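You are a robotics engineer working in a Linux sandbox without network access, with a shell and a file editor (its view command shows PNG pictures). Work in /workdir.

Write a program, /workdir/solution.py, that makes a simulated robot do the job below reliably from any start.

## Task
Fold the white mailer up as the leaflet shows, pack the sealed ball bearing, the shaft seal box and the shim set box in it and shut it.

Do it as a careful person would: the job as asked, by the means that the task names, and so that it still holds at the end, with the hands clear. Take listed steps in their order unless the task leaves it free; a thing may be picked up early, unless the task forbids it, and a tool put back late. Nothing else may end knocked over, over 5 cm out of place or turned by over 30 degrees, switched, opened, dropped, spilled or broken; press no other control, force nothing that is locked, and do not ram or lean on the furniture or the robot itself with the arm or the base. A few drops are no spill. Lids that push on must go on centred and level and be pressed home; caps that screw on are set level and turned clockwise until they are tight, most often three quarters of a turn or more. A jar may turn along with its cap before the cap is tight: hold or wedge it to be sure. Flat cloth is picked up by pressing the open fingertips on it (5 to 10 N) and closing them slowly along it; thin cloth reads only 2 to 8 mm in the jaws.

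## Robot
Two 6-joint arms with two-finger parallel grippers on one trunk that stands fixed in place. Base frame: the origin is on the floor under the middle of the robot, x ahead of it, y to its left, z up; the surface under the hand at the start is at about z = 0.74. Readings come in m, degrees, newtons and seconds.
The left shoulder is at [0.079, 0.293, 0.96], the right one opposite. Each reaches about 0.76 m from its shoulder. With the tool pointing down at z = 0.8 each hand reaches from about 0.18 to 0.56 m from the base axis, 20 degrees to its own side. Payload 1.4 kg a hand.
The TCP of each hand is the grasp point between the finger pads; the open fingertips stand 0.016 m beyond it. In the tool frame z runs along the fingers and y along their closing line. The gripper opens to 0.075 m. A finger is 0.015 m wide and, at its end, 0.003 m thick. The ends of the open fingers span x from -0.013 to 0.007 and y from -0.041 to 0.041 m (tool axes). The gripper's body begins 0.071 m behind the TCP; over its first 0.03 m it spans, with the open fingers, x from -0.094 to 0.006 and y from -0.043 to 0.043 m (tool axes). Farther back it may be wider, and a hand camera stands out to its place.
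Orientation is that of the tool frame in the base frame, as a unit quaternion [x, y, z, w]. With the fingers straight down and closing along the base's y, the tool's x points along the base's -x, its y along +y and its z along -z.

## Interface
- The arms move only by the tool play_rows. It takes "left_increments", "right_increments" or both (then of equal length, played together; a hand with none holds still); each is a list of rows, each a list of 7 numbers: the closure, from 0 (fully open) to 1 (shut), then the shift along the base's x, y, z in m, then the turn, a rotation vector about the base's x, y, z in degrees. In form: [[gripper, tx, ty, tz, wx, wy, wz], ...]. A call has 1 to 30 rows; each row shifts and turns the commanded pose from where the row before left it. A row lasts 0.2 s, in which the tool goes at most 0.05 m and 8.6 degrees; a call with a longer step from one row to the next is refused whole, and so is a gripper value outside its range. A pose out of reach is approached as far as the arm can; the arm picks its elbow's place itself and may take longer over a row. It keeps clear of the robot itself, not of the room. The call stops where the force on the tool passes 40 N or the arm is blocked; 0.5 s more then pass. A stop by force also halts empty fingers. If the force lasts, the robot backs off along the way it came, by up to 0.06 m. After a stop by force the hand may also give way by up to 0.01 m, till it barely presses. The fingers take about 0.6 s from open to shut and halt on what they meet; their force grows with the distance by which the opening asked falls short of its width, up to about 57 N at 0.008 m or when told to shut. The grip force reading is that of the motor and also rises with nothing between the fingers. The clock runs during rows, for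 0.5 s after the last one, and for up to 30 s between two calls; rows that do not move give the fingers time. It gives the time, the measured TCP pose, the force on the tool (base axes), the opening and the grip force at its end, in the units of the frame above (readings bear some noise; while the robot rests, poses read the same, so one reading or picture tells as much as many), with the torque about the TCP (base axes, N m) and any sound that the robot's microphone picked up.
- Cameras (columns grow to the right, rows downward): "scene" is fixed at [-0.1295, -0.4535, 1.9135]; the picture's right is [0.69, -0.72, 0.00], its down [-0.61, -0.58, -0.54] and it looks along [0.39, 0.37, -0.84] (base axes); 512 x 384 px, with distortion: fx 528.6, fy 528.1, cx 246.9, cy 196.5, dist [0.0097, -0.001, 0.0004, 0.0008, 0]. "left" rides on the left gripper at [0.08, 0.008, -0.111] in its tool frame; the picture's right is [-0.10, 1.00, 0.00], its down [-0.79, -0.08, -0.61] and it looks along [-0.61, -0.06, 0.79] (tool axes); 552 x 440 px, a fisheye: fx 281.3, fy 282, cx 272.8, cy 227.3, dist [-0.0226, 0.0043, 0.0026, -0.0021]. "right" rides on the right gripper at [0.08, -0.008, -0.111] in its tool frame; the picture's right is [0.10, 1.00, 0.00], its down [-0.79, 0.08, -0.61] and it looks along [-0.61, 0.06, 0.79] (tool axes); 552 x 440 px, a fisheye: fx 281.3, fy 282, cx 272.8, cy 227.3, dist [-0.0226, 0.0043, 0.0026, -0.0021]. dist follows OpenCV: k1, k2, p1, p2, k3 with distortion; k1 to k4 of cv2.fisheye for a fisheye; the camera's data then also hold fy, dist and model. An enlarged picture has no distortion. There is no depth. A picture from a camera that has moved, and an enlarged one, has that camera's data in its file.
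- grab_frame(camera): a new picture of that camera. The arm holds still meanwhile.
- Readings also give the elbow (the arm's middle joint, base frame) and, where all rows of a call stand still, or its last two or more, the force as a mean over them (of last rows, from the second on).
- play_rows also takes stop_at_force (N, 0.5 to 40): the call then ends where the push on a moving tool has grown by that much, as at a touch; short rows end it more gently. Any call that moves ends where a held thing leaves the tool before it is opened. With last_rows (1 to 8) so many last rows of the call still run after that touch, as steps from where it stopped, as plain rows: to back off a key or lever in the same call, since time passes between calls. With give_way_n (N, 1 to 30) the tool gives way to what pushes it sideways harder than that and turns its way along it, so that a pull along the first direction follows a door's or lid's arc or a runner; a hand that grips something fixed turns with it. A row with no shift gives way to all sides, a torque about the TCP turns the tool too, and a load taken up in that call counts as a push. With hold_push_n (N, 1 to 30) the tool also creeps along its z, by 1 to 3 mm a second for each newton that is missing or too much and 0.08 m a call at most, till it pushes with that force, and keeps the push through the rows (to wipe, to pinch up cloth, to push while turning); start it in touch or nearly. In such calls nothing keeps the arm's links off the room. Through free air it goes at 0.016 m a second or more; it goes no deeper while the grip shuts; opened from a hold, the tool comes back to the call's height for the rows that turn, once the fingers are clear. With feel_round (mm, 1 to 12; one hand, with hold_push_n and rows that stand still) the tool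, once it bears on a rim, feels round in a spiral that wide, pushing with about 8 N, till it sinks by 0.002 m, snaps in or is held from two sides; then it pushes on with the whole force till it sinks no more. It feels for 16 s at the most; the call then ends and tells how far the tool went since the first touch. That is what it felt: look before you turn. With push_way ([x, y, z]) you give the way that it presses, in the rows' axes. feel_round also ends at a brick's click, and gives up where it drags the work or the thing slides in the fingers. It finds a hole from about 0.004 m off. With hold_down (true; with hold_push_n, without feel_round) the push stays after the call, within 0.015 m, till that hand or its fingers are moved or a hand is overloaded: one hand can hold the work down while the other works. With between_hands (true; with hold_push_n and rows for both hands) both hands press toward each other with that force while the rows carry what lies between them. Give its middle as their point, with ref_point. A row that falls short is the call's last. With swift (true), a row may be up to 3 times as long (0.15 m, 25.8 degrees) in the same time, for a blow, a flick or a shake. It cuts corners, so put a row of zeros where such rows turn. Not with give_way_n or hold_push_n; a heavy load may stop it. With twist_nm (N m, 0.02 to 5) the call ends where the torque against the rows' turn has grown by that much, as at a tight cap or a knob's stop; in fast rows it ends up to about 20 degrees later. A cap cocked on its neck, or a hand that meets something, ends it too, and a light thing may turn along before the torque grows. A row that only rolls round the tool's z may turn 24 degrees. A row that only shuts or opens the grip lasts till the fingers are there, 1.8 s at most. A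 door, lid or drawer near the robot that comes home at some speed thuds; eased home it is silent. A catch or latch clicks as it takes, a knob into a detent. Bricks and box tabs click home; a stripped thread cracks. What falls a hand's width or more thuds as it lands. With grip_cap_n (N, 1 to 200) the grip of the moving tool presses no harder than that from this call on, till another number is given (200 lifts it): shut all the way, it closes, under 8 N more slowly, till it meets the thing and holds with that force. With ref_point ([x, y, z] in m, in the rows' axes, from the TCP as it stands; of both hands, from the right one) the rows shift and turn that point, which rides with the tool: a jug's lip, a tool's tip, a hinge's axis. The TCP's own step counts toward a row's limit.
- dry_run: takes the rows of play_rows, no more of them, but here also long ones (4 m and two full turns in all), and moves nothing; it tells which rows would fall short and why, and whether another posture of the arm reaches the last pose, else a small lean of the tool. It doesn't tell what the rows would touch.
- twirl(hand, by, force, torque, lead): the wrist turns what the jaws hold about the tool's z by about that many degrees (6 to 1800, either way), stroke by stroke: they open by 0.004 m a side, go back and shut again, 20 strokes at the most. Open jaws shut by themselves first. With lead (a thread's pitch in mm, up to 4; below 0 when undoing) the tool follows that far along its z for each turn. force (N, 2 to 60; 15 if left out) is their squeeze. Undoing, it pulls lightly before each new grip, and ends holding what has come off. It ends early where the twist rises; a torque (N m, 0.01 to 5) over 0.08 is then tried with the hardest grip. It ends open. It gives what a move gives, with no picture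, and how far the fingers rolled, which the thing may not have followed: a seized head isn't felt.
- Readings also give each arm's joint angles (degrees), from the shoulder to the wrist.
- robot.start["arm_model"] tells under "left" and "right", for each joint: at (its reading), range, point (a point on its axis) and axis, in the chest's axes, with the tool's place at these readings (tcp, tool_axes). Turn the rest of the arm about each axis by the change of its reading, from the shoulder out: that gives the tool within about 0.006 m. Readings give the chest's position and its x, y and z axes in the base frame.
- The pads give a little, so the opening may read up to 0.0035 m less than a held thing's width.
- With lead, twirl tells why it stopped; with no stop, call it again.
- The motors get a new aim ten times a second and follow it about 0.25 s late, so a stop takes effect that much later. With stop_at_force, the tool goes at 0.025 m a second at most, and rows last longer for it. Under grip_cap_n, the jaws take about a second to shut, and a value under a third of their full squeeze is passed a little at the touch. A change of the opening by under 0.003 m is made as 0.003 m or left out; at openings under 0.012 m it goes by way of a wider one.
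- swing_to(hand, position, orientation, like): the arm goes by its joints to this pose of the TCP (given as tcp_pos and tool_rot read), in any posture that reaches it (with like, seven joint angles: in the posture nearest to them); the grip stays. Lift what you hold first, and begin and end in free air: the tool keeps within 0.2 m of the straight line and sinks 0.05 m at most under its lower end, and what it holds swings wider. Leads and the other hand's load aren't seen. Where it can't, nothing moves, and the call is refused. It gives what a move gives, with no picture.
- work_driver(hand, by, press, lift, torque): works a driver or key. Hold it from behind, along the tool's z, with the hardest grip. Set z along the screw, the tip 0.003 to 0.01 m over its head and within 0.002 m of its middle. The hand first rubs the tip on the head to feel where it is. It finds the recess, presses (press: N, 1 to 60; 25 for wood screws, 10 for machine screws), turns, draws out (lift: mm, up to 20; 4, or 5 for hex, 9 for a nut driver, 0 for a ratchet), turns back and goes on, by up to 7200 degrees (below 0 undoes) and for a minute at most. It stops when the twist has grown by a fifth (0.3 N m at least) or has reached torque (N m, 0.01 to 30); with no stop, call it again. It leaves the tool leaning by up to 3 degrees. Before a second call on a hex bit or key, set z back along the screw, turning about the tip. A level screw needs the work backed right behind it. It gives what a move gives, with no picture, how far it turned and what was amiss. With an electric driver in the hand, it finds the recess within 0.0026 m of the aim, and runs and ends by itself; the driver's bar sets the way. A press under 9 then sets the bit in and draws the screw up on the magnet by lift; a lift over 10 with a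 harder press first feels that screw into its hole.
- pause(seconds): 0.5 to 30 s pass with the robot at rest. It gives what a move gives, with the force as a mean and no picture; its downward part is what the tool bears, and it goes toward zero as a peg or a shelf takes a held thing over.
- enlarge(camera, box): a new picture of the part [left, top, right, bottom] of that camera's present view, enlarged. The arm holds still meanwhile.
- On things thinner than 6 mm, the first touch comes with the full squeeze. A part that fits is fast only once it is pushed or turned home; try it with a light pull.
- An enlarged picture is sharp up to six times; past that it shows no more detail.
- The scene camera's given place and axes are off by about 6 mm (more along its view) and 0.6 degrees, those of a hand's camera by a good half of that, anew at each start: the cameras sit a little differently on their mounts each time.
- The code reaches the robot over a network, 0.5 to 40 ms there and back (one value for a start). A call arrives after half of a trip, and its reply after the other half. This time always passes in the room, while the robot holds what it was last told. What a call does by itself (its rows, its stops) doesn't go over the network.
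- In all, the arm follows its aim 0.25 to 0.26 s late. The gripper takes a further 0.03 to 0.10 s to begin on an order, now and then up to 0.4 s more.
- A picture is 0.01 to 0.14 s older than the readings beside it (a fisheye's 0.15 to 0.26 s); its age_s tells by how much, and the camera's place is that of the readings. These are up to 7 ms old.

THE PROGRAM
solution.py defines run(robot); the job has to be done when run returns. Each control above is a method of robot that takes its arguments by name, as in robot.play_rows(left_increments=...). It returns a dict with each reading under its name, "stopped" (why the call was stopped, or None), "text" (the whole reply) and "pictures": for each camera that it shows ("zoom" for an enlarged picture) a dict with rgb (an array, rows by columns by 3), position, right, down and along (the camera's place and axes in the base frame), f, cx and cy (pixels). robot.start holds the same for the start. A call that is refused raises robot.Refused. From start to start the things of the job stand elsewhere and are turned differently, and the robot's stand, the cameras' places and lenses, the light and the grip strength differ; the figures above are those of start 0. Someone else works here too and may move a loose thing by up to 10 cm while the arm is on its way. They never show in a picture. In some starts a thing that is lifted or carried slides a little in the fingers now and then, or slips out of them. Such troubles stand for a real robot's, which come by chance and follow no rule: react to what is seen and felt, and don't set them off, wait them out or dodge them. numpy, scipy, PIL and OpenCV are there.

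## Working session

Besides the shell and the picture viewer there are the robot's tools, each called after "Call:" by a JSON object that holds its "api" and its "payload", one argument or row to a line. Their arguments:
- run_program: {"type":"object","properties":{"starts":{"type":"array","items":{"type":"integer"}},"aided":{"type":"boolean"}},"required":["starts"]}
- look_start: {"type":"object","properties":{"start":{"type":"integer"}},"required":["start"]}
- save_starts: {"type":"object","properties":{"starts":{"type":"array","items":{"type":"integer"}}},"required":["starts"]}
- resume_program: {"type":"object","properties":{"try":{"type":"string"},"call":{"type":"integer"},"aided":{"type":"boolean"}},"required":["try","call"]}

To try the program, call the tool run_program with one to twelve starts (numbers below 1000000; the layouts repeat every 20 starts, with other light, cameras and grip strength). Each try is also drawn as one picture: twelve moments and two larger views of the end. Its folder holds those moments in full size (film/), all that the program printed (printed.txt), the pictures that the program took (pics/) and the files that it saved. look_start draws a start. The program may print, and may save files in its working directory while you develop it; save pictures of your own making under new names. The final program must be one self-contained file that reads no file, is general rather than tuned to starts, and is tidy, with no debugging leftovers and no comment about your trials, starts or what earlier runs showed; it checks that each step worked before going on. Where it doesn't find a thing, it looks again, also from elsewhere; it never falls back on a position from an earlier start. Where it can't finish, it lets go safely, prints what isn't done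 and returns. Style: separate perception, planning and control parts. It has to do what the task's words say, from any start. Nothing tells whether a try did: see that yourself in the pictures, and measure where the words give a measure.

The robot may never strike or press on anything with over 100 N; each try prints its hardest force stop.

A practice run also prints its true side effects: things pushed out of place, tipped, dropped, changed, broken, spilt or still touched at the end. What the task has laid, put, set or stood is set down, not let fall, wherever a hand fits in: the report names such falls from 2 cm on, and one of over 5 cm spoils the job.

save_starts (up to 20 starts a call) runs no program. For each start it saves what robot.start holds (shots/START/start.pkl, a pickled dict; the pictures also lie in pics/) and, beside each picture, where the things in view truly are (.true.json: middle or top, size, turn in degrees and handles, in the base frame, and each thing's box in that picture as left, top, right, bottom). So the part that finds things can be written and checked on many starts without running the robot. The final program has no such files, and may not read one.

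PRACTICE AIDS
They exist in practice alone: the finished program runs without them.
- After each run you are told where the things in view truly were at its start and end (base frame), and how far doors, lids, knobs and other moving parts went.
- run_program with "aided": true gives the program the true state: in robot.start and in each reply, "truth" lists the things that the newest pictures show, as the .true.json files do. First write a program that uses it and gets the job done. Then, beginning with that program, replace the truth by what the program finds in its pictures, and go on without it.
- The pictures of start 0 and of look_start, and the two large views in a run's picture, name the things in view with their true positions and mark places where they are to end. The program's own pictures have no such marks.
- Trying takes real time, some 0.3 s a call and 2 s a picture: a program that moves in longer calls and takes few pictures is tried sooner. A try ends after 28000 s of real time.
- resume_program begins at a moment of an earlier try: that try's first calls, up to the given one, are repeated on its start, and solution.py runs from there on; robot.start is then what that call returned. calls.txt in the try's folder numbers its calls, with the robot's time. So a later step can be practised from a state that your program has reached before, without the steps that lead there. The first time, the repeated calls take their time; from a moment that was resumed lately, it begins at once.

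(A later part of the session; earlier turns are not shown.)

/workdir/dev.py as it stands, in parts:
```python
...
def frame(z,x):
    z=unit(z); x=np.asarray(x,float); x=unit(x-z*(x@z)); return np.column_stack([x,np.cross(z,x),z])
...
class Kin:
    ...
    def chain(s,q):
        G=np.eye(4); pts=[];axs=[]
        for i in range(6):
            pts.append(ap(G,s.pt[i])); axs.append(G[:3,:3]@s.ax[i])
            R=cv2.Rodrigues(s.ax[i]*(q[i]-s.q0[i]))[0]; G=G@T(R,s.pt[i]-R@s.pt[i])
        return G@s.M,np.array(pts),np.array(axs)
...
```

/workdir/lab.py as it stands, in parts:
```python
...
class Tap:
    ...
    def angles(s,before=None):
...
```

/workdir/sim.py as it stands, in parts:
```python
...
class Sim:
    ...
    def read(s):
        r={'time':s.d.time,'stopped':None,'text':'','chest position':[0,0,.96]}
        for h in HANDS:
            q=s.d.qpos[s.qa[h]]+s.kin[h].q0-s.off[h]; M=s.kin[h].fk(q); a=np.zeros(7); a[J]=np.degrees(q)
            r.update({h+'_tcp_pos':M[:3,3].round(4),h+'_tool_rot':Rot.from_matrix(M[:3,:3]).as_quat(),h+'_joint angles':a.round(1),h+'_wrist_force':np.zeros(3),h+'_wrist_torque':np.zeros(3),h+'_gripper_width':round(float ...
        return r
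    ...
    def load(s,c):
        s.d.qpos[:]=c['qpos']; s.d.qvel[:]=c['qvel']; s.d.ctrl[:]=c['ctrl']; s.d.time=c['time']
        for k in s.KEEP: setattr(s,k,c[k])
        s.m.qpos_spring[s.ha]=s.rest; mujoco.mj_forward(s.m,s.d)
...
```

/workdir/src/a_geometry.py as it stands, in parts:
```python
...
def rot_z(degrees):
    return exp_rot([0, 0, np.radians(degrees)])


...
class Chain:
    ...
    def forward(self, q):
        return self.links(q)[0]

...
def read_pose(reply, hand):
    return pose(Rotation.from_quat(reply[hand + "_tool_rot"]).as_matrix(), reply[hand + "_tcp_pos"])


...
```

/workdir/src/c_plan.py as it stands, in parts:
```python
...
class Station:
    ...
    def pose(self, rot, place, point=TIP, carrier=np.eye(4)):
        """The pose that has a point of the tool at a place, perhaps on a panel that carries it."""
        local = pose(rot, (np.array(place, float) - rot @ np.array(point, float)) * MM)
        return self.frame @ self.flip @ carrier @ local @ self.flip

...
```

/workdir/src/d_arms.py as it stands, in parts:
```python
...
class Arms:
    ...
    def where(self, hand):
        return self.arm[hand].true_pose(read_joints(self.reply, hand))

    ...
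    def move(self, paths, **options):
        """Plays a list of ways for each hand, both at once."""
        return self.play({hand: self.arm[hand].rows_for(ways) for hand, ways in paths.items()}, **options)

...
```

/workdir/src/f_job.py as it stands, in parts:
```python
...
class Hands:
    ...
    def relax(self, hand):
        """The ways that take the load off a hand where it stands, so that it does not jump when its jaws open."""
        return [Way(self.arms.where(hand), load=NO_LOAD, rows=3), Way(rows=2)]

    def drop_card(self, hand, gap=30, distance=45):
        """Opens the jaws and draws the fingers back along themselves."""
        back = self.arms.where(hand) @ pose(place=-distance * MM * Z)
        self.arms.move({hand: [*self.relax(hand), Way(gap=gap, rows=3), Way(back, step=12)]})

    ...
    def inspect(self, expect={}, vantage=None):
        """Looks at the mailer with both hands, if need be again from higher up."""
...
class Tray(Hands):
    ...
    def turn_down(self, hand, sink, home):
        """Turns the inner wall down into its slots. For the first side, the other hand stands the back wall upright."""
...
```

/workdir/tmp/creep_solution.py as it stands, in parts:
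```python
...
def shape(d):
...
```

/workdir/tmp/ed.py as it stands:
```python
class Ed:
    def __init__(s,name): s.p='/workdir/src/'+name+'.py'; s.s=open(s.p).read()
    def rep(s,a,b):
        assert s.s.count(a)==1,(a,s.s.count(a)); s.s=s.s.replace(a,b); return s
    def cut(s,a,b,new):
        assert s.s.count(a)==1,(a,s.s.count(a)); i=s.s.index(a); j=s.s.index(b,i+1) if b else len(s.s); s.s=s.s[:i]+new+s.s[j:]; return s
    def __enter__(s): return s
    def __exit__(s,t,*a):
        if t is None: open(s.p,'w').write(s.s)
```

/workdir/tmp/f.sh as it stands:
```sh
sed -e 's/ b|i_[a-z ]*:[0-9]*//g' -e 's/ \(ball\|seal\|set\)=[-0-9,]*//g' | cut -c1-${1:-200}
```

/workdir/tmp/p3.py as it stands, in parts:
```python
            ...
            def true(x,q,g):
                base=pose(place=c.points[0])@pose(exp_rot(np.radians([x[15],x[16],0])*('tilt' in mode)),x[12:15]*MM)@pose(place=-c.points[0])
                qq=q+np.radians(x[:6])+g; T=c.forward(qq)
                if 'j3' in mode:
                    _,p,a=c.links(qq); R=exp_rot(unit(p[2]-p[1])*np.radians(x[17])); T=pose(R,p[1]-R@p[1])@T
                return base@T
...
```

```bash
cd /workdir && python3 - <<'E'
import sys; sys.path.insert(0,'/workdir/tmp')
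from ed import Ed
with Ed('f_job') as e:
    e.cut('''        self.eyes.angles.update(dict.fromkeys(names, 90))
        if turned and''','    def outward','''        if turned:
            self.eyes.angles.update(dict.fromkeys(names, 90))
        if turned and self.turn_down(hand, sink, home):
            self.arms.move({hand: self.relax(hand) + out})
        else:
            self.drop_card(hand, OPEN, 80)
            self.inspect(dict(zip(names, (55, 50, 55) if turned else (42, 30, 10))))

''')
E
cat > tmp/fuzz.py <<'E'
"""runs the whole job on a kinematic mock with random mishaps, to catch plain errors. usage: fuzz.py first last rate [file]"""
import sys,glob,pickle,inspect,time,traceback
for _f in ([sys.argv[4]] if len(sys.argv)>4 else sorted(glob.glob('/workdir/src/[a-z]_*.py'))): exec(compile(open(_f).read(),_f,'exec'),globals())
import json
class Refused(Exception): pass
class Mock:
    Refused=Refused
    def __init__(s,k,rate):
        s.start=pickle.load(open(f'/workdir/shots/{k%20}/start.pkl','rb')); s.rng=np.random.default_rng(k); s.rate=rate; s.r={a:b for a,b in s.start.items() if a not in('pictures','truth')}; s.n=0; s.t=0
        s.cmd={h:read_pose(s.start,h) for h in HANDS}
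    def bad(s,k=1): return s.rng.random()<s.rate*k
    def play_rows(s,left_increments=None,right_increments=None,grip_cap_n=None):
        st=[f.function for f in inspect.stack(0)]; s.n+=1; r=dict(s.r,stopped=None,text='',heard=None)
        for h,rows in zip(HANDS,(left_increments,right_increments)):
            if rows is None: continue
            a=np.array(rows); assert a.shape[1]==7 and 1<=len(a)<=30 and np.isfinite(a).all() and (np.linalg.norm(a[:,1:4],axis=1)<=.05).all() and (np.linalg.norm(a[:,4:],axis=1)<=8.6).all() and (a[:,0]>=0).all() and (a[:,0]<=1).all(),a
            arm=s.arms.arm[h]; q=np.array(r[h+'_joint angles']); q[JOINTS]=np.degrees(arm.q)+(s.rng.normal(0,2,6) if s.bad(.1) else 0); P=arm.chain.forward(np.radians(q[JOINTS])); w=(1-a[-1,0])*75
            if w<1 and not s.bad():
                fr={f.function:f.frame.f_locals for f in inspect.stack(0)}
                w=next((f['part'].size[1]-1 for f in fr.values() if isinstance(f.get('part'),Part)),9.5 if 'turn_down' in fr else 2.2)
            r.update({h+'_joint angles':list(q),h+'_tcp_pos':list(P[:3,3]),h+'_tool_rot':list(Rotation.from_matrix(P[:3,:3]).as_quat()),h+'_gripper_width':w*MM}); n=len(rows)
        s.t+=.2*n+.5
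        if 'stroke' in st and not s.bad(3): r['heard']='click, click'
        k=s.rng.integers(1,n+1)
        if s.bad(.1): r['stopped']=r['text']=f'stopped in row {k} (left hand): '+s.rng.choice(['the held thing left the tool','the force on the tool passed its limit'])
        elif s.bad(.1): r['text']=f"right hand out of reach, approached as far as the arm can: row {k} (row {k}: the arm would meet the other arm; short by {s.rng.choice([.003,.02])} m and 3.0 degrees)"
        s.r=r; return r
    def swing_to(s,**k):
        if s.bad(): raise Refused('no')
        return dict(s.r,stopped=None,text='')
    def pause(s,seconds): assert .5<=seconds<=30; s.t+=seconds; return dict(s.r,stopped=None,text='')
RealEyes=Eyes; RealArms=Arms
class Arms(RealArms):
    def __init__(s,robot): super().__init__(robot); robot.arms=s
class Eyes(RealEyes):
    def __init__(s,arms):
        super().__init__(arms); s.m=arms.robot; s.T={}
        for f in glob.glob(f'/workdir/shots/{K%20}/pics/*.true.json'):
            d=json.load(open(f)); s.T.update({t['name']:t for t in (d if isinstance(d,list) else d['things'])})
        s.true={p:pose(rot_z(s.T[p.name]['yaw']),[*s.T[p.name]['centre'][:2],TABLE]) if p.name in s.T else pose(place=[.5,.3*SIGN[p.hand],TABLE]) for p in PARTS}
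    def shoot(s,hand): return hand
    def view(s,shot): return shot
    def sight_blank(s,shot): t=s.T['white mailer']; s.frame=pose(rot_z(t['yaw']+90),[*t['centre'][:2],TABLE]); return np.eye(4)
    def learn(s,x): s.table=(GROUND[...,0]>170)&(GROUND[...,0]<660)&(GROUND[...,1]>-420); [s.sight(p,[]) for p in PARTS]; return not s.m.bad()
    def look(s,expect):
        if s.m.bad(): return False
        if not s.m.bad(2): s.angles={**s.angles,**expect}
        s.frame=s.frame@pose(rot_z(s.m.rng.normal(0,1)),[*s.m.rng.normal(0,.002,2),0]); return True
    def sight(s,part,views):
        if s.m.bad(): return False
        if inspect.stack(0)[1].function=='make_room': s.true[part]=pose(place=[*s.arms.where(part.hand)[:2,3],TABLE])
        s.parts[part]=s.true[part]; return True
    def in_box(s,part): return not s.m.bad()
for K in range(int(sys.argv[1]),int(sys.argv[2])+1):
    m=Mock(K,float(sys.argv[3])); t=time.time()
    try: run(m)
    except Exception: print(traceback.format_exc()[-900:])
    print(K,m.n,'calls',round(m.t),'s',round(time.time()-t))
E
(python3 tmp/fuzz.py 0 1 0 | cut -c1-150) & python3 tmp/fuzz.py 2 7 .08 | cut -c1-150; wait
```

```text
The mailer is packed and shut.
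0 308 calls 757 s 6
The mailer is packed and shut.
1 308 calls 762 s 7
The mailer is packed and shut.
2 346 calls 829 s 6
The mailer is packed and shut.
3 351 calls 874 s 7
The mailer is packed and shut.
4 439 calls 1100 s 9
The mailer is packed and shut.
5 312 calls 762 s 6
The mailer is packed and shut.
6 360 calls 867 s 8
The mailer is packed and shut.
7 384 calls 983 s 11
```

```bash
cd /workdir; (python3 tmp/fuzz.py 8 19 .15 | cut -c1-100 | paste - - ) & python3 tmp/fuzz.py 20 32 .25 | cut -c1-100 | paste - -; wait
```

```text
The mailer is packed and shut.	8 363 calls 889 s 11
The mailer is packed and shut.	9 371 calls 915 s 9
The mailer is packed and shut.	10 399 calls 952 s 12
The mailer is packed and shut.	11 531 calls 1221 s 15
The mailer is packed and shut.	12 406 calls 973 s 16
The mailer is packed and shut.	13 399 calls 983 s 8
The mailer is packed and shut.	14 408 calls 1058 s 10
The mailer is packed and shut.	15 417 calls 991 s 15
The mailer is packed and shut.	16 330 calls 831 s 17
Stopped, as the left lid wing would not stay folded. Not done: fold the left wing, fold the right wi	17 278 calls 719 s 8
The mailer is packed and shut.	18 393 calls 1031 s 12
The mailer is packed and shut.	19 441 calls 1110 s 13
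Stopped, as the mailer was lost from sight. Not done: fold the back wall, move it on, fold the front	20 85 calls 212 s 3
Stopped, as the mailer was lost from sight. Not done: fold the right wing, draw the tray near, fold 	21 386 calls 1026 s 10
Stopped, as the mailer was lost from sight. Not done: fold the left ears, fold the left wall, fold t	22 208 calls 504 s 4
Stopped, as the mailer was lost from sight. Not done: fold the tuck, fold the lid shut.	23 462 calls 1185 s 9
Stopped, as the sealed ball bearing could not be picked up. Not done: pack the sealed ball bearing, 	24 499 calls 1178 s 17
Stopped, as the sealed ball bearing could not be picked up. Not done: pack the sealed ball bearing, 	25 334 calls 755 s 14
Stopped, as the mailer was lost from sight. Not done: fold the right ears, fold the left ears, fold 	26 96 calls 228 s 2
The mailer is packed and shut.	27 542 calls 1386 s 25
Stopped, as the mailer was lost from sight. Not done: fold the right wing, draw the tray near, fold 	28 478 calls 1183 s 14
The mailer is packed and shut.	29 663 calls 1704 s 20
Stopped, as the left front ear would not stay folded. Not done: fold the left ears, fold the left wa	30 268 calls 631 s 5
The mailer is packed and shut.	31 593 calls 1377 s 19
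The mailer is packed and shut.	32 657 calls 1647 s 29
```

Call:
{"api": "run_program", "payload": {
  "starts": [13,14,3,7],
  "aided": true
}}

```text
start 13: the program ran to its end; ended at 991 s after 483 calls; force stops 0; side effects: none; picture: runs/055_start13/film.png
truly, at the start (base frame, m): white mailer middle [0.401, 0.063, 0.741], turned -73.0 degrees; sealed ball bearing middle [0.425, 0.316, 0.75], turned -162.0 degrees; white mailer inside top [0.405, 0.064, 0.743], turned -73.0 degrees; shaft seal box middle [0.578, -0.134, 0.749], turned -63.0 degrees; shim set box middle [0.527, -0.282, 0.748], turned -116.0 degrees; white mailer left wall top middle [0.354, 0.221, 0.741], turned to 0.0 degrees (shut 90.0, open 0.0); white mailer left outer wall middle [0.364, 0.188, 0.741], turned to 0.0 degrees (shut 90.0, open 0.0); white mailer left inner wall middle [0.344, 0.254, 0.741], turned to 0.0 degrees (shut 90.0, open 0.0); white mailer left back ear middle [0.454, 0.207, 0.741], turned to 0.0 degrees (shut 90.0, open 0.0); white mailer left front ear middle [0.278, 0.154, 0.741], turned to -0.0 degrees (shut 90.0, open 0.0); white mailer back wall middle [0.491, 0.09, 0.741], turned to -0.0 degrees (shut 90.0, open 0.0); white mailer left lid wing middle [0.547, 0.222, 0.741], turned to 0.0 degrees (shut 90.0, open 0.0); white mailer front wall middle [0.313, 0.036, 0.741], turned to 0.0 degrees (shut 90.0, open 0.0); white mailer right front ear middle [0.349, -0.081, 0.741], turned to -0.0 degrees (shut 90.0, open 0.0); white mailer lid middle [0.578, 0.117, 0.741], turned to -0.0 degrees (shut 90.0, open 0.0); head bolt middle [0.395, 0.47, 0.769], turned 90.0 degrees
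truly, at the end (base frame, m): head bolt middle [0.395, 0.47, 0.769], turned 90.0 degrees; head bolt middle [0.445, 0.47, 0.769], turned 90.0 degrees; white mailer right wall top middle [0.36, -0.098, 0.805], turned to 89.0 degrees (shut 90.0, open 0.0); white mailer left wall top middle [0.378, 0.092, 0.804], turned to 92.0 degrees (shut 90.0, open 0.0); white mailer right outer wall middle [0.36, -0.101, 0.773], turned to 89.6 degrees (shut 90.0, open 0.0); white mailer right inner wall middle [0.361, -0.094, 0.774], turned to 90.4 degrees (shut 90.0, open 0.0); white mailer right lid wing middle [0.361, -0.09, 0.779], turned to 89.1 degrees (shut 90.0, open 0.0); white mailer left outer wall middle [0.379, 0.095, 0.773], turned to 89.6 degrees (shut 90.0, open 0.0); white mailer left lid wing middle [0.378, 0.084, 0.779], turned to 89.0 degrees (shut 90.0, open 0.0); white mailer left inner wall middle [0.378, 0.088, 0.773], turned to 87.4 degrees (shut 90.0, open 0.0); twin-port head middle [0.42, 0.6, 0.762], turned -90.0 degrees; white mailer lid middle [0.37, -0.003, 0.802], turned to 91.0 degrees (shut 90.0, open 0.0); white mailer front wall middle [0.308, 0.003, 0.773], turned to 89.2 degrees (shut 90.0, open 0.0); white mailer tuck flap middle [0.311, 0.003, 0.772], turned to 88.6 degrees (shut 90.0, open 0.0); white mailer back wall middle [0.43, -0.009, 0.773], turned to 91.2 degrees (shut 90.0, open 0.0); valve plate middle [0.575, 0.6, 0.749], turned -90.0 degrees
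truly, parts that move: white mailer left wall top turns from 90 (shut) to 0 (open) degrees: 0 at the start, -0.1 to 95.6 on the way, 92 at the end; white mailer left outer wall turns from 90 (shut) to 0 (open) degrees: 0 at the start, -11.1 to 90.4 on the way, 89.6 at the end; white mailer left inner wall turns from 90 (shut) to 0 (open) degrees: 0 at the start, 0 to 104 on the way, 87.4 at the end; white mailer left back ear turns from 90 (shut) to 0 (open) degrees: 0 at the start, -31.8 to 150.1 on the way, 89.6 at the end; white mailer left front ear turns from 90 (shut) to 0 (open) degrees: -0 at the start, -27.9 to 152.7 on the way, 89.5 at the end; white mailer back wall turns from 90 (shut) to 0 (open) degrees: -0 at the start, -0 to 148.8 on the way, 91.2 at the end; white mailer left lid wing turns from 90 (shut) to 0 (open) degrees: 0 at the start, 0 to 146.1 on the way, 89 at the end; white mailer front wall turns from 90 (shut) to 0 (open) degrees: 0 at the start, 0 to 147.1 on the way, 89.2 at the end

start 14: the program ran to its end; ended at 781 s after 403 calls; force stops 1, the hardest at 40 N; side effects: none; picture: runs/055_start14/film.png
truly, at the start (base frame, m): white mailer middle [0.28, -0.091, 0.741], turned -120.0 degrees; sealed ball bearing middle [0.501, 0.244, 0.75], turned -80.0 degrees; white mailer inside top [0.283, -0.093, 0.743], turned -120.0 degrees; shaft seal box middle [0.474, -0.355, 0.749], turned 36.0 degrees; shim set box middle [0.283, -0.357, 0.748], turned -31.0 degrees; white mailer right back ear middle [0.299, -0.243, 0.741], turned to 0.0 degrees (shut 90.0, open 0.0); white mailer left front ear middle [0.261, 0.061, 0.741], turned to -0.0 degrees (shut 90.0, open 0.0); white mailer left outer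 wall middle [0.345, 0.022, 0.741], turned to 0.0 degrees (shut 90.0, open 0.0); white mailer right lid wing middle [0.386, -0.279, 0.741], turned to 0.0 degrees (shut 90.0, open 0.0); white mailer left wall top middle [0.362, 0.052, 0.741], turned to 0.0 degrees (shut 90.0, open 0.0); white mailer right outer wall middle [0.215, -0.204, 0.741], turned to 0.0 degrees (shut 90.0, open 0.0); white mailer right wall top middle [0.198, -0.234, 0.741], turned to 0.0 degrees (shut 90.0, open 0.0); white mailer front wall middle [0.2, -0.045, 0.741], turned to 0.0 degrees (shut 90.0, open 0.0); white mailer left inner wall middle [0.379, 0.082, 0.741], turned to 0.0 degrees (shut 90.0, open 0.0); white mailer right inner wall middle [0.181, -0.264, 0.741], turned to 0.0 degrees (shut 90.0, open 0.0); white mailer back wall middle [0.361, -0.137, 0.741], turned to -0.0 degrees (shut 90.0, open 0.0)
truly, at the end (base frame, m): white mailer middle [0.377, -0.009, 0.741], turned -91.0 degrees; sealed ball bearing middle [0.501, 0.244, 0.75], turned -80.0 degrees; white mailer inside top [0.381, -0.01, 0.743], turned -91.0 degrees; shaft seal box middle [0.474, -0.355, 0.749], turned 36.0 degrees; shim set box middle [0.283, -0.357, 0.748], turned -31.0 degrees; white mailer left wall top middle [0.379, 0.086, 0.805], turned to 89.2 degrees (shut 90.0, open 0.0); white mailer right front ear middle [0.34, -0.107, 0.773], turned to 83.2 degrees (shut 90.0, open 0.0); white mailer right lid wing middle [0.483, -0.116, 0.846], turned to 39.6 degrees (shut 90.0, open 0.0); white mailer left outer wall middle [0.379, 0.089, 0.773], turned to 89.6 degrees (shut 90.0, open 0.0); white mailer left inner wall middle [0.379, 0.082, 0.774], turned to 90.1 degrees (shut 90.0, open 0.0);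 white mailer right back ear middle [0.409, -0.108, 0.771], turned to 83.2 degrees (shut 90.0, open 0.0); white mailer left lid wing middle [0.493, 0.099, 0.833], turned to 0.4 degrees (shut 90.0, open 0.0); white mailer right outer wall middle [0.375, -0.139, 0.742], turned to 0.0 degrees (shut 90.0, open 0.0); white mailer right wall top middle [0.374, -0.174, 0.742], turned to 13.5 degrees (shut 90.0, open 0.0); white mailer right inner wall middle [0.374, -0.207, 0.751], turned to 1.1 degrees (shut 90.0, open 0.0); white mailer front wall middle [0.315, -0.008, 0.773], turned to 88.1 degrees (shut 90.0, open 0.0)
truly, parts that move: white mailer right back ear turns from 90 (shut) to 0 (open) degrees: 0 at the start, -30.9 to 151.2 on the way, 83.2 at the end; white mailer left front ear turns from 90 (shut) to 0 (open) degrees: -0 at the start, -27.9 to 151.8 on the way, 89.5 at the end; white mailer left outer wall turns from 90 (shut) to 0 (open) degrees: 0 at the start, -2.2 to 90.4 on the way, 89.6 at the end; white mailer right lid wing turns from 90 (shut) to 0 (open) degrees: 0 at the start, 0 to 98.8 on the way, 39.6 at the end; white mailer left wall top turns from 90 (shut) to 0 (open) degrees: 0 at the start, -0.2 to 98.2 on the way, 89.2 at the end; white mailer right outer wall turns from 90 (shut) to 0 (open) degrees: 0 at the start, -1 to 7.3 on the way, 0 at the end; white mailer right wall top turns from 90 (shut) to 0 (open) degrees: 0 at the start, -0.2 to 32.9 on the way, 13.5 at the end; white mailer front wall turns from 90 (shut) to 0 (open) degrees: 0 at the start, 0 to 147.1 on the way, 88.1 at the end
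TROUBLE the right inner wall would not stay folded

start 3: the program ran to its end; ended at 928 s after 468 calls; force stops 0; side effects: none; picture: runs/055_start3/film.png
truly, at the start (base frame, m): white mailer middle [0.293, 0.03, 0.741], turned -105.0 degrees; sealed ball bearing middle [0.558, 0.316, 0.75], turned 120.0 degrees; white mailer inside top [0.297, 0.029, 0.743], turned -105.0 degrees; shaft seal box middle [0.56, -0.239, 0.749], turned 138.0 degrees; shim set box middle [0.406, -0.27, 0.748], turned 31.0 degrees; white mailer left outer wall middle [0.326, 0.156, 0.741], turned to 0.0 degrees (shut 90.0, open 0.0); white mailer left wall top middle [0.335, 0.189, 0.741], turned to 0.0 degrees (shut 90.0, open 0.0); white mailer left inner wall middle [0.344, 0.222, 0.741], turned to 0.0 degrees (shut 90.0, open 0.0); white mailer left back ear middle [0.413, 0.125, 0.741], turned to 0.0 degrees (shut 90.0, open 0.0); white mailer right back ear middle [0.351, -0.112, 0.741], turned to 0.0 degrees (shut 90.0, open 0.0); white mailer right inner wall middle [0.242, -0.163, 0.741], turned to 0.0 degrees (shut 90.0, open 0.0); white mailer right lid wing middle [0.444, -0.124, 0.741], turned to 0.0 degrees (shut 90.0, open 0.0); white mailer right wall top middle [0.251, -0.129, 0.741], turned to 0.0 degrees (shut 90.0, open 0.0); white mailer left front ear middle [0.236, 0.172, 0.741], turned to -0.0 degrees (shut 90.0, open 0.0); white mailer right outer wall middle [0.26, -0.096, 0.741], turned to 0.0 degrees (shut 90.0, open 0.0); white mailer left lid wing middle [0.501, 0.089, 0.741], turned to 0.0 degrees (shut 90.0, open 0.0)
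truly, at the end (base frame, m): head bolt middle [0.345, 0.47, 0.769], turned 90.0 degrees; head bolt middle [0.295, 0.47, 0.769], turned 90.0 degrees; head bolt middle [0.395, 0.47, 0.769], turned 90.0 degrees; head bolt middle [0.445, 0.47, 0.769], turned 90.0 degrees; head bolt middle [0.495, 0.47, 0.769], turned 90.0 degrees; white mailer right wall top middle [0.354, -0.098, 0.805], turned to 86.8 degrees (shut 90.0, open 0.0); white mailer right outer wall middle [0.353, -0.101, 0.773], turned to 89.6 degrees (shut 90.0, open 0.0); white mailer left wall top middle [0.365, 0.092, 0.804], turned to 93.8 degrees (shut 90.0, open 0.0); white mailer right inner wall middle [0.354, -0.094, 0.774], turned to 92.6 degrees (shut 90.0, open 0.0); twin-port head middle [0.32, 0.6, 0.762], turned -90.0 degrees; white mailer left outer wall middle [0.365, 0.096, 0.773], turned to 89.6 degrees (shut 90.0, open 0.0); white mailer left lid wing middle [0.365, 0.084, 0.779], turned to 89.0 degrees (shut 90.0, open 0.0); white mailer left inner wall middle [0.365, 0.088, 0.773], turned to 85.5 degrees (shut 90.0, open 0.0); valve plate middle [0.475, 0.6, 0.749], turned -90.0 degrees; white mailer lid middle [0.359, -0.003, 0.802], turned to 91.0 degrees (shut 90.0, open 0.0); white mailer front wall middle [0.297, 0.001, 0.773], turned to 89.2 degrees (shut 90.0, open 0.0)
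truly, parts that move: white mailer left outer wall turns from 90 (shut) to 0 (open) degrees: 0 at the start, -2.3 to 90.4 on the way, 89.6 at the end; white mailer left wall top turns from 90 (shut) to 0 (open) degrees: 0 at the start, -0.2 to 98 on the way, 93.8 at the end; white mailer left inner wall turns from 90 (shut) to 0 (open) degrees: 0 at the start, 0 to 100 on the way, 85.5 at the end; white mailer left back ear turns from 90 (shut) to 0 (open) degrees: 0 at the start, -24.9 to 147.9 on the way, 89.6 at the end; white mailer right back ear turns from 90 (shut) to 0 (open) degrees: 0 at the start, -24.9 to 152.1 on the way, 89.6 at the end; white mailer right inner wall turns from 90 (shut) to 0 (open) degrees: 0 at the start, 0 to 99.8 on the way, 92.6 at the end; white mailer right lid wing turns from 90 (shut) to 0 (open) degrees: 0 at the start, 0 to 145.9 on the way, 89.1 at the end; white mailer right wall top turns from 90 (shut) to 0 (open) degrees: 0 at the start, -0.2 to 98.8 on the way, 86.8 at the end

start 7: the program ran to its end; ended at 968 s after 475 calls; force stops 0; side effects: none; picture: runs/055_start7/film.png
truly, at the start (base frame, m): white mailer middle [0.388, -0.117, 0.741], turned -69.0 degrees; sealed ball bearing middle [0.595, 0.195, 0.75], turned -72.0 degrees; white mailer inside top [0.391, -0.115, 0.743], turned -69.0 degrees; shaft seal box middle [0.611, -0.249, 0.749], turned -142.0 degrees; shim set box middle [0.545, -0.355, 0.748], turned 13.0 degrees; white mailer right front ear middle [0.347, -0.264, 0.741], turned to -0.0 degrees (shut 90.0, open 0.0); white mailer left wall top middle [0.327, 0.036, 0.741], turned to 0.0 degrees (shut 90.0, open 0.0); white mailer left inner wall middle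 [0.315, 0.068, 0.741], turned to 0.0 degrees (shut 90.0, open 0.0); white mailer left outer wall middle [0.34, 0.004, 0.741], turned to 0.0 degrees (shut 90.0, open 0.0); white mailer left front ear middle [0.258, -0.037, 0.741], turned to -0.0 degrees (shut 90.0, open 0.0); white mailer front wall middle [0.301, -0.151, 0.741], turned to 0.0 degrees (shut 90.0, open 0.0); white mailer right outer wall middle [0.435, -0.238, 0.741], turned to 0.0 degrees (shut 90.0, open 0.0); white mailer right wall top middle [0.448, -0.27, 0.741], turned to 0.0 degrees (shut 90.0, open 0.0); white mailer left back ear middle [0.428, 0.031, 0.741], turned to 0.0 degrees (shut 90.0, open 0.0); white mailer right inner wall middle [0.461, -0.302, 0.741], turned to 0.0 degrees (shut 90.0, open 0.0); white mailer back wall middle [0.474, -0.083, 0.741], turned to -0.0 degrees (shut 90.0, open 0.0)
truly, at the end (base frame, m): head bolt middle [0.395, 0.42, 0.769], turned 90.0 degrees; head bolt middle [0.445, 0.42, 0.769], turned 90.0 degrees; head bolt middle [0.495, 0.42, 0.769], turned 90.0 degrees; head bolt middle [0.545, 0.42, 0.769], turned 90.0 degrees; white mailer right wall top middle [0.364, -0.095, 0.805], turned to 89.4 degrees (shut 90.0, open 0.0); white mailer left wall top middle [0.379, 0.095, 0.804], turned to 90.9 degrees (shut 90.0, open 0.0); twin-port head middle [0.42, 0.55, 0.762], turned -90.0 degrees; white mailer right outer wall middle [0.364, -0.098, 0.773], turned to 89.6 degrees (shut 90.0, open 0.0); white mailer left outer wall middle [0.38, 0.098, 0.773], turned to 89.6 degrees (shut 90.0, open 0.0); white mailer right inner wall middle [0.364, -0.091, 0.774], turned to 90.0 degrees (shut 90.0, open 0.0); white mailer left lid wing middle [0.379,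 0.087, 0.779], turned to 89.1 degrees (shut 90.0, open 0.0); white mailer left inner wall middle [0.379, 0.091, 0.773], turned to 88.4 degrees (shut 90.0, open 0.0); head bolt middle [0.595, 0.42, 0.769], turned 90.0 degrees; white mailer lid middle [0.372, 0.0, 0.802], turned to 91.0 degrees (shut 90.0, open 0.0); valve plate middle [0.575, 0.55, 0.749], turned -90.0 degrees; white mailer front wall middle [0.31, 0.005, 0.773], turned to 89.2 degrees (shut 90.0, open 0.0)
truly, parts that move: white mailer right front ear turns from 90 (shut) to 0 (open) degrees: -0 at the start, -28.1 to 152.1 on the way, 89.5 at the end; white mailer left wall top turns from 90 (shut) to 0 (open) degrees: 0 at the start, -0.1 to 94.4 on the way, 90.9 at the end; white mailer left inner wall turns from 90 (shut) to 0 (open) degrees: 0 at the start, 0 to 107.7 on the way, 88.4 at the end; white mailer left outer wall turns from 90 (shut) to 0 (open) degrees: 0 at the start, -4.9 to 89.9 on the way, 89.6 at the end; white mailer left front ear turns from 90 (shut) to 0 (open) degrees: -0 at the start, -28.1 to 152.1 on the way, 89.5 at the end; white mailer front wall turns from 90 (shut) to 0 (open) degrees: 0 at the start, 0 to 147.2 on the way, 89.2 at the end; white mailer right outer wall turns from 90 (shut) to 0 (open) degrees: 0 at the start, -3 to 90 on the way, 89.6 at the end; white mailer right wall top turns from 90 (shut) to 0 (open) degrees: 0 at the start, -0.2 to 89.7 on the way, 89.4 at the end
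```

```bash
cd /workdir && cp -r src src_055 && sed -n '/^-- fold the right wall/,$p' runs/055_start14/log.txt | sh tmp/f.sh 140 | head -42
```

```text
-- fold the right wall
[254] travel l(-4,40,16) e(-4,0,-1) w0 r(4,-207,13) e(-1,-0,-0) w56 box=376,-7,0,y-1,t0
[258] hold l(-1,40,6) e(-1,1,0) w0 
[259] pry:238 r(4,-201,7) e(-2,-0,0) w56 
[260] pry:239 x1.0+0 r(3,-195,41) e(-2,1,1) w56 RIW=11 ROW=5 RWT=11
[261] pry:239 x1.0-0 r(3,-175,70) e(-2,5,-0) w56 RIW=15 ROW=7 RWT=33
[262] pry:239 x0.9-1 r(7,-140,91) e(2,17,-2) w56 ROW=0 RWT=10
[263] pry:242 r(5,-150,113) e(-0,7,0) w56 
[264] travel r(7,-208,14) e(2,-1,0) w56 RIW=-1
[268] pry:238 r(2,-199,7) e(-3,2,1) w56 
[269] pry:239 x1.0+0 r(4,-183,44) e(-1,13,4) w56 RIW=11 ROW=3 RWT=30
[270] pry:242 r(5,-192,59) e(0,4,-1) w56 RIW=1 ROW=0 RWT=12
[271] travel r(3,-206,13) e(-2,0,-0) w56 
[273] pry:238 r(2,-198,7) e(-3,3,1) w56 
[274] pry:239 x1.0+0 r(3,-182,44) e(-2,15,4) w56 RIW=11 ROW=5 RWT=30
[275] pry:242 r(2,-192,57) e(-3,4,-2) w56 RIW=1 ROW=0 RWT=12
[276] travel r(4,-207,13) e(-1,-0,-0) w56 
  LOOK[280] True m378 q0.44 at 368,-4,y-1 off -8,3,y0.5 L=-57/-63 ROW=1/0 RWT=10/12 RIW=0/1 1.7s
[281] travel l(-4,41,18) e(-4,1,1) w0 r(5,-207,13) e(-0,-0,-0) w56 
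[285] hold l(-3,39,6) e(-3,-1,0) w0 
[286] pry:238 r(4,-199,8) e(-1,3,1) w56 
[287] pry:239 x1.0+0 r(5,-182,44) e(0,14,4) w56 RIW=11 ROW=5 RWT=29
[288] pry:242 r(3,-194,58) e(-2,3,-2) w56 RIW=1 ROW=0 RWT=12
[289] travel r(6,-206,13) e(0,0,-1) w56 
[290] pry:238 r(4,-198,7) e(-2,3,1) w56 
[291] pry:239 x1.0+0 r(4,-181,44) e(-1,16,5) w56 RIW=11 ROW=5 RWT=30
[292] pry:242 r(2,-192,58) e(-3,5,-2) w56 RIW=1 ROW=0 RWT=12
[293] travel r(5,-207,16) e(-0,-0,2) w56 
[295] pry:238 r(1,-199,7) e(-4,2,0) w56 
[296] pry:239 x1.0+0 r(3,-183,41) e(-2,13,2) w56 RIW=11 ROW=4 RWT=29
[297] pry:242 r(5,-192,57) e(-1,4,-3) w56 RIW=1 ROW=0 RWT=12
[298] travel r(5,-205,14) e(-0,1,0) w56 
  LOOK[302] True m370 q0.45 at 368,-4,y-1 off -8,4,y0.5 L=-57/-63 ROW=2/0 RWT=10/12 RIW=0/1 1.6s
[303] travel l(-3,42,17) e(-3,2,-1) w0 r(4,-207,14) e(-1,-1,-0) w56 box=376,-8,0,y-1,t0
[306] hold l(0,39,7) e(0,-1,1) w0 
[307] pry:238 r(4,-198,7) e(-1,3,0) w56 
[308] pry:239 x1.0+0 r(4,-181,43) e(-1,15,3) w56 RIW=12 ROW=4 RWT=31
[309] pry:242 r(4,-191,58) e(-1,5,-2) w56 RIW=1 ROW=0 RWT=12
[310] travel r(5,-206,14) e(-0,1,1) w56 
[311] pry:238 r(3,-198,8) e(-2,3,1) w56 
[312] pry:239 x1.0+0 r(4,-182,44) e(-1,14,4) w56 RIW=10 ROW=6 RWT=29
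[313] pry:242 r(5,-191,59) e(0,5,-0) w56 RIW=1 ROW=0 RWT=12
```

View /workdir/runs/055_start3/film.png

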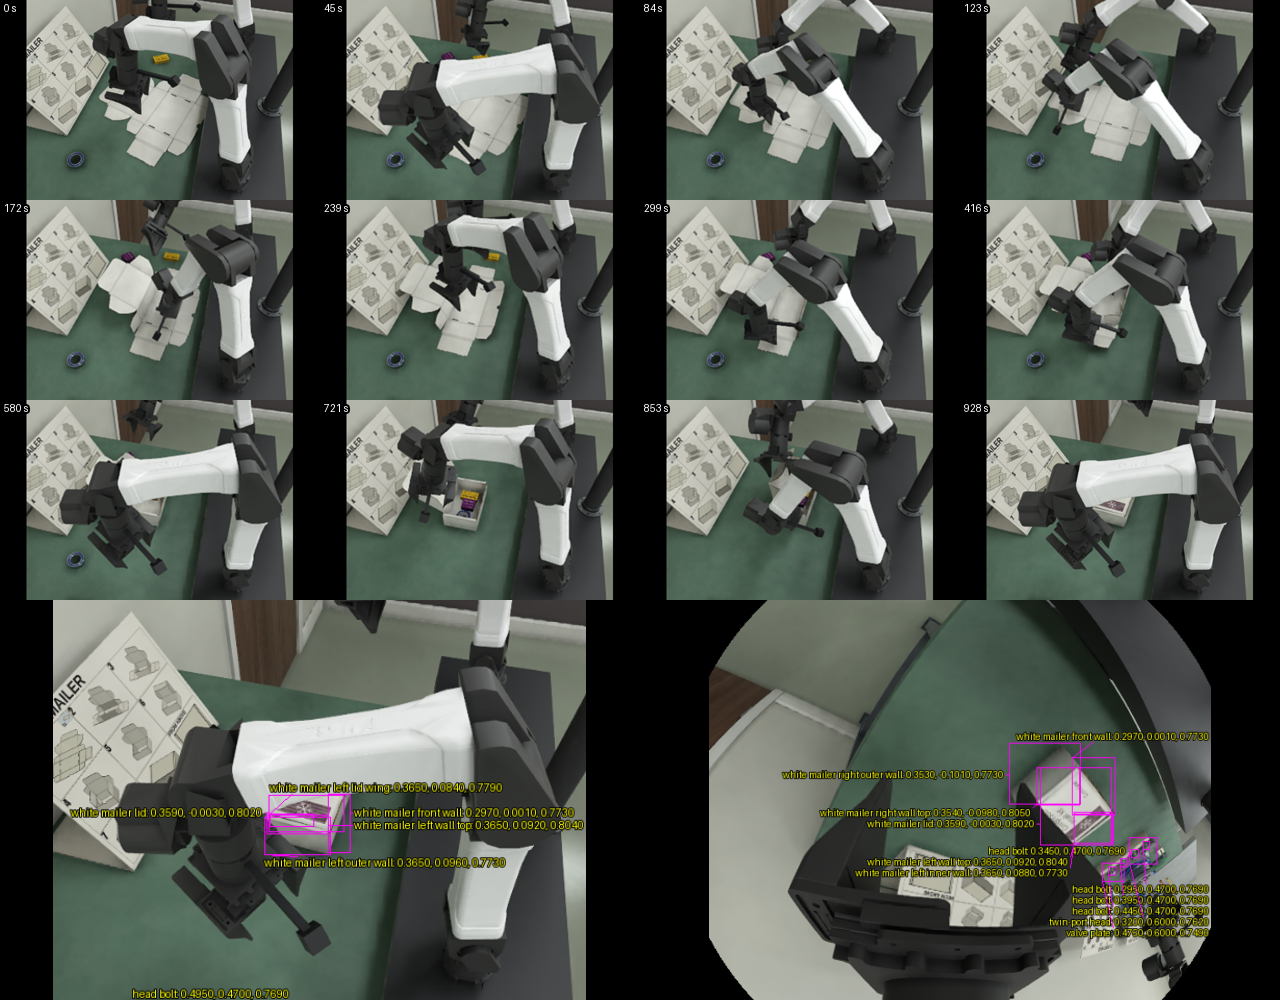

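```bash
cd /workdir && grep -h -B3 -A1 "passed its limit" runs/055_start14/log.txt runs/054_start7/log.txt | sh tmp/f.sh 130; for f in runs/05[345]_start*/log.txt; do echo -n "$(echo $f | cut -c6-16) wingpry $(sed -n '/^-- fold the back/,/^== fold the back/p' $f | grep -c 'pry:2[23][18] ') nips $(( $(grep -c 'start_front_wall' $f) / 4 )) strokes $(( $(grep -c 'stroke\|lock_side' $f) / 3 )); "; done; echo; sed -n '/^-- fold the left wing/,$p' runs/055_start13/log.txt | sh tmp/f.sh 130 | grep -v "^==.*call\|travel"
```

```text
[117] travel r(-93,-54,10) e(-2,0,-0) w75 
[119] start_front_wall:275 r(-90,-52,2) e(2,2,0) w75 box=377,-2,1,y-2,t0
[120] start_front_wall:276 r(-88,-53,2) e(1,1,0) w70 box=376,-2,1,y-2,t0
  NOTE 121 ['stopped in row 12 (right hand): the force on the tool passed its limit at 40 N (the readings are from after the stop)
[121] start_front_wall:277 r(-87,-54,20) e(0,0,0) w60 FW=15 box=378,-2,1,y-2,t0
--
[297] lock_side:349 l(-10,97,23) e(-2,2,-1) w22 LIW=96 box=385,-2,4,y0,t3
[298] lock_side:350 l(-8,95,25) e(0,-0,1) w9 box=386,-2,5,y0,t3
[299] lock_side:353 l(-7,95,6) e(1,-0,-5) w10 box=384,-2,3,y-1,t2
  NOTE 300 ['stopped in row 1 (left hand): the force on the tool passed its limit at 40 N (the readings are from after the stop); 
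[300] turn_down:340 r(27,-97,51) e(0,0,0) w8 RBE=81 box=383,-1,0,y0,t0
053_start0/ wingpry 1 nips 2 strokes 3; 053_start16 wingpry 1 nips 1 strokes 0; 053_start18 wingpry 1 nips 2 strokes 5; 053_start5/ wingpry 1 nips 1 strokes 4; 054_start13 wingpry 0 nips 0 strokes 0; 054_start14 wingpry 4 nips 2 strokes 0; 054_start16 wingpry 4 nips 1 strokes 0; 054_start3/ wingpry 4 nips 1 strokes 0; 054_start5/ wingpry 4 nips 1 strokes 0; 054_start7/ wingpry 4 nips 2 strokes 24; 055_start13 wingpry 1 nips 2 strokes 5; 055_start14 wingpry 1 nips 2 strokes 3; 055_start3/ wingpry 1 nips 1 strokes 0; 055_start7/ wingpry 1 nips 1 strokes 4; 
-- fold the left wing
[371] twist_wing:380 l(116,106,86) e(-3,-1,1) w36 
[372] pinch:72 l(114,105,93) e(-0,-0,-2) w2 LLW=20 L=-67 box=389,0,0,y-1,t0
[373] twist_wing:382 l(115,64,101) e(3,-8,0) w2 LLW=135 L=-65 box=395,-3,0,y-1,t0
[375] twist_wing:384 l(77,99,147) e(2,-2,2) w26 LLW=75 L=-61 box=384,11,0,y0,t0
  LOOK[378] True m331 q0.37 at 377,12,y0 off -7,1,y0.2 L=-63/-61 LLW=75/75 1.2s
[384] twist_wing:380 r(107,92,109) e(0,-2,-0) w36 
[385] pinch:72 r(106,88,106) e(0,-0,-4) w2 LLW=83 box=385,12,0,y1,t0
[386] twist_wing:382 r(111,65,97) e(1,-5,-6) w2 LLW=146 L=-63 box=386,6,0,y0,t0
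[388] twist_wing:384 r(68,94,146) e(-0,2,-1) w26 LLW=86 box=390,19,0,y2,t0
  LOOK[391] True m303 q0.36 at 383,19,y2 off -7,1,y-0.5 L=-63/-63 LLW=86/86 1.3s
-- fold the right wing
[396] twist_wing:380 r(109,-102,103) e(-1,0,1) w36 
[397] pinch:72 r(111,-103,104) e(1,-0,1) w2
[398] twist_wing:382 r(109,-66,109) e(8,10,3) w2 L=-61 RLW=134 box=391,23,1,y1,t0 REACH {'right': (0.01, [47, 76, 27, 86, 155, 57]
[400] twist_wing:384 r(71,-100,146) e(1,1,0) w26 RLW=75 box=382,6,0,y2,t0
  LOOK[403] True m340 q0.36 at 375,5,y2 off -7,-0,y-0.3 L=-61/-60 RLW=74/75 1.3s
[407] twist_wing:380 l(106,-91,111) e(1,3,1) w35 
[408] pinch:72 l(106,-91,111) e(1,-2,-1) w2 RLW=84 box=383,5,0,y1,t0
[409] twist_wing:382 l(110,-66,99) e(1,4,-5) w2 RLW=145 box=384,12,0,y1,t0
[411] twist_wing:384 l(67,-95,147) e(0,-3,-0) w26 RLW=86 box=388,-2,0,y0,t0
  LOOK[414] True m306 q0.36 at 381,-2,y0 off -7,0,y0.4 L=-62/-62 RLW=86/86 1.3s
-- draw the tray near
[418] tow:214 r(-65,-37,41) e(-4,-2,-1) w30 
[419] pinch:72 r(-64,-35,40) e(-2,-0,-2) w3 box=386,-1,1,y0,t0
[420] tow:216 r(-84,-35,41) e(5,-1,-1) w3 box=368,-4,0,y-3,t0
[422] drop_card:68 r(-58,-49,83) e(2,1,-0) w30 box=366,-5,0,y-3,t0
  LOOK[425] True m333 q0.36 at 360,-6,y-3 off -6,-1,y-0.2  0.3s
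-- fold the tuck
[431] hold l(-49,82,64) e(-4,-0,-2) w0
[432] twist_tuck:392 r(57,-14,212) e(-3,2,13) w75 L=-12
[433] pinch:72 r(83,-19,196) e(-8,1,-1) w2 T=15 box=366,-4,0,y-3,t0
[435] twist_tuck:394 r(7,-16,180) e(-4,4,-3) w2 L=19 T=59
[436] twist_tuck:395 r(14,-18,234) e(0,2,4) w40 L=-9 T=55 box=365,-5,0,y-4,t0
  LOOK[440] True m262 q0.30 at 358,-5,y-4 off -7,-0,y-0.1 L=-8/-9 T=55/55 1.1s
-- fold the lid shut
[446] hold l(-48,81,65) e(-3,-2,-1) w0
[447] shut:408 r(30,48,180) e(3,3,5) w75 L=-3
[448] shut:408 r(13,46,180) e(-0,0,2) w75 L=6
[449] shut:408 r(0,44,178) e(-1,-1,-1) w75 L=14
[450] shut:408 r(-14,44,175) e(-3,-1,-2) w75 L=22
[451] shut:408 r(0,45,174) e(4,0,-2) w51 L=24 REACH {'right': (0.006, [35, 55, 41, 86, 46, -40])}
[452] shut:408 r(-11,41,166) e(-8,-4,-2) w48 L=30 T=58
[453] shut:408 r(-9,40,159) e(-7,-5,-3) w48 T=73
[454] shut:408 r(-5,39,153) e(-5,-6,-4) w48 T=89
[455] shut:408 r(0,39,148) e(-3,-6,-4) w46 T=102
[456] shut:408 r(2,38,144) e(-4,-7,-4) w40 T=113
[457] shut:408 r(9,39,143) e(-1,-7,-1) w37 T=125
[458] shut:408 r(15,40,142) e(2,-5,-1) w35 L=26 T=132
[459] shut:408 r(10,41,135) e(2,-4,-5) w35 L=31 T=136
[460] shut:408 r(-0,42,128) e(1,-3,-4) w35 L=37
[461] shut:408 r(-8,42,120) e(1,-4,-4) w35 LIW=87 LLW=88 L=43 RLW=88
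[462] shut:408 r(-11,41,121) e(2,-4,1) w35 T=134
[464] shut:410 l(-17,147,190) e(-1,-3,0) w75 L=38 box=365,-4,0,y-5,t0
[465] shut:411 r(-24,43,103) e(-6,-2,-8) w35 L=60 T=129
[466] shut:411 r(-29,42,93) e(-5,-3,-8) w35 L=67
[467] shut:411 r(-33,42,85) e(-6,-3,-6) w35 L=71 T=125
[468] shut:411 r(-36,42,74) e(-6,-4,-6) w35 L=77
[469] shut:411 r(-30,46,87) e(7,1,4) w44 L=71 T=105 box=370,-3,0,y-5,t0
[470] shut:411 r(-42,45,85) e(11,-0,2) w75 L=74 T=101
[471] shut:411 r(-47,44,77) e(7,-1,-1) w75 L=83 T=96
[472] shut:411 r(-49,45,71) e(6,-0,1) w75 L=88 T=91
[473] shut:412 r(-49,45,69) e(6,0,-2) w75 L=91 T=89 box=369,-3,0,y-5,t0
  LOOK[478] True m409 q0.62 at 362,-4,y-5 off -7,-2,y-0.4 L=86/91 T=76/89 1.3s
[480] withdraw:95 l(-24,147,189) e(-1,-1,-1) w75 r(-19,-155,186) e(-2,-1,-2) w75 
== END BW=91 FW=89 LBE=90 LFE=90 LIW=87 LLW=89 LOW=90 LWT=92 L=91 RBE=90 RFE=90 RIW=90 RLW=89 ROW=90 RWT=89 T=89 box=369,-3,0,y-5,
```

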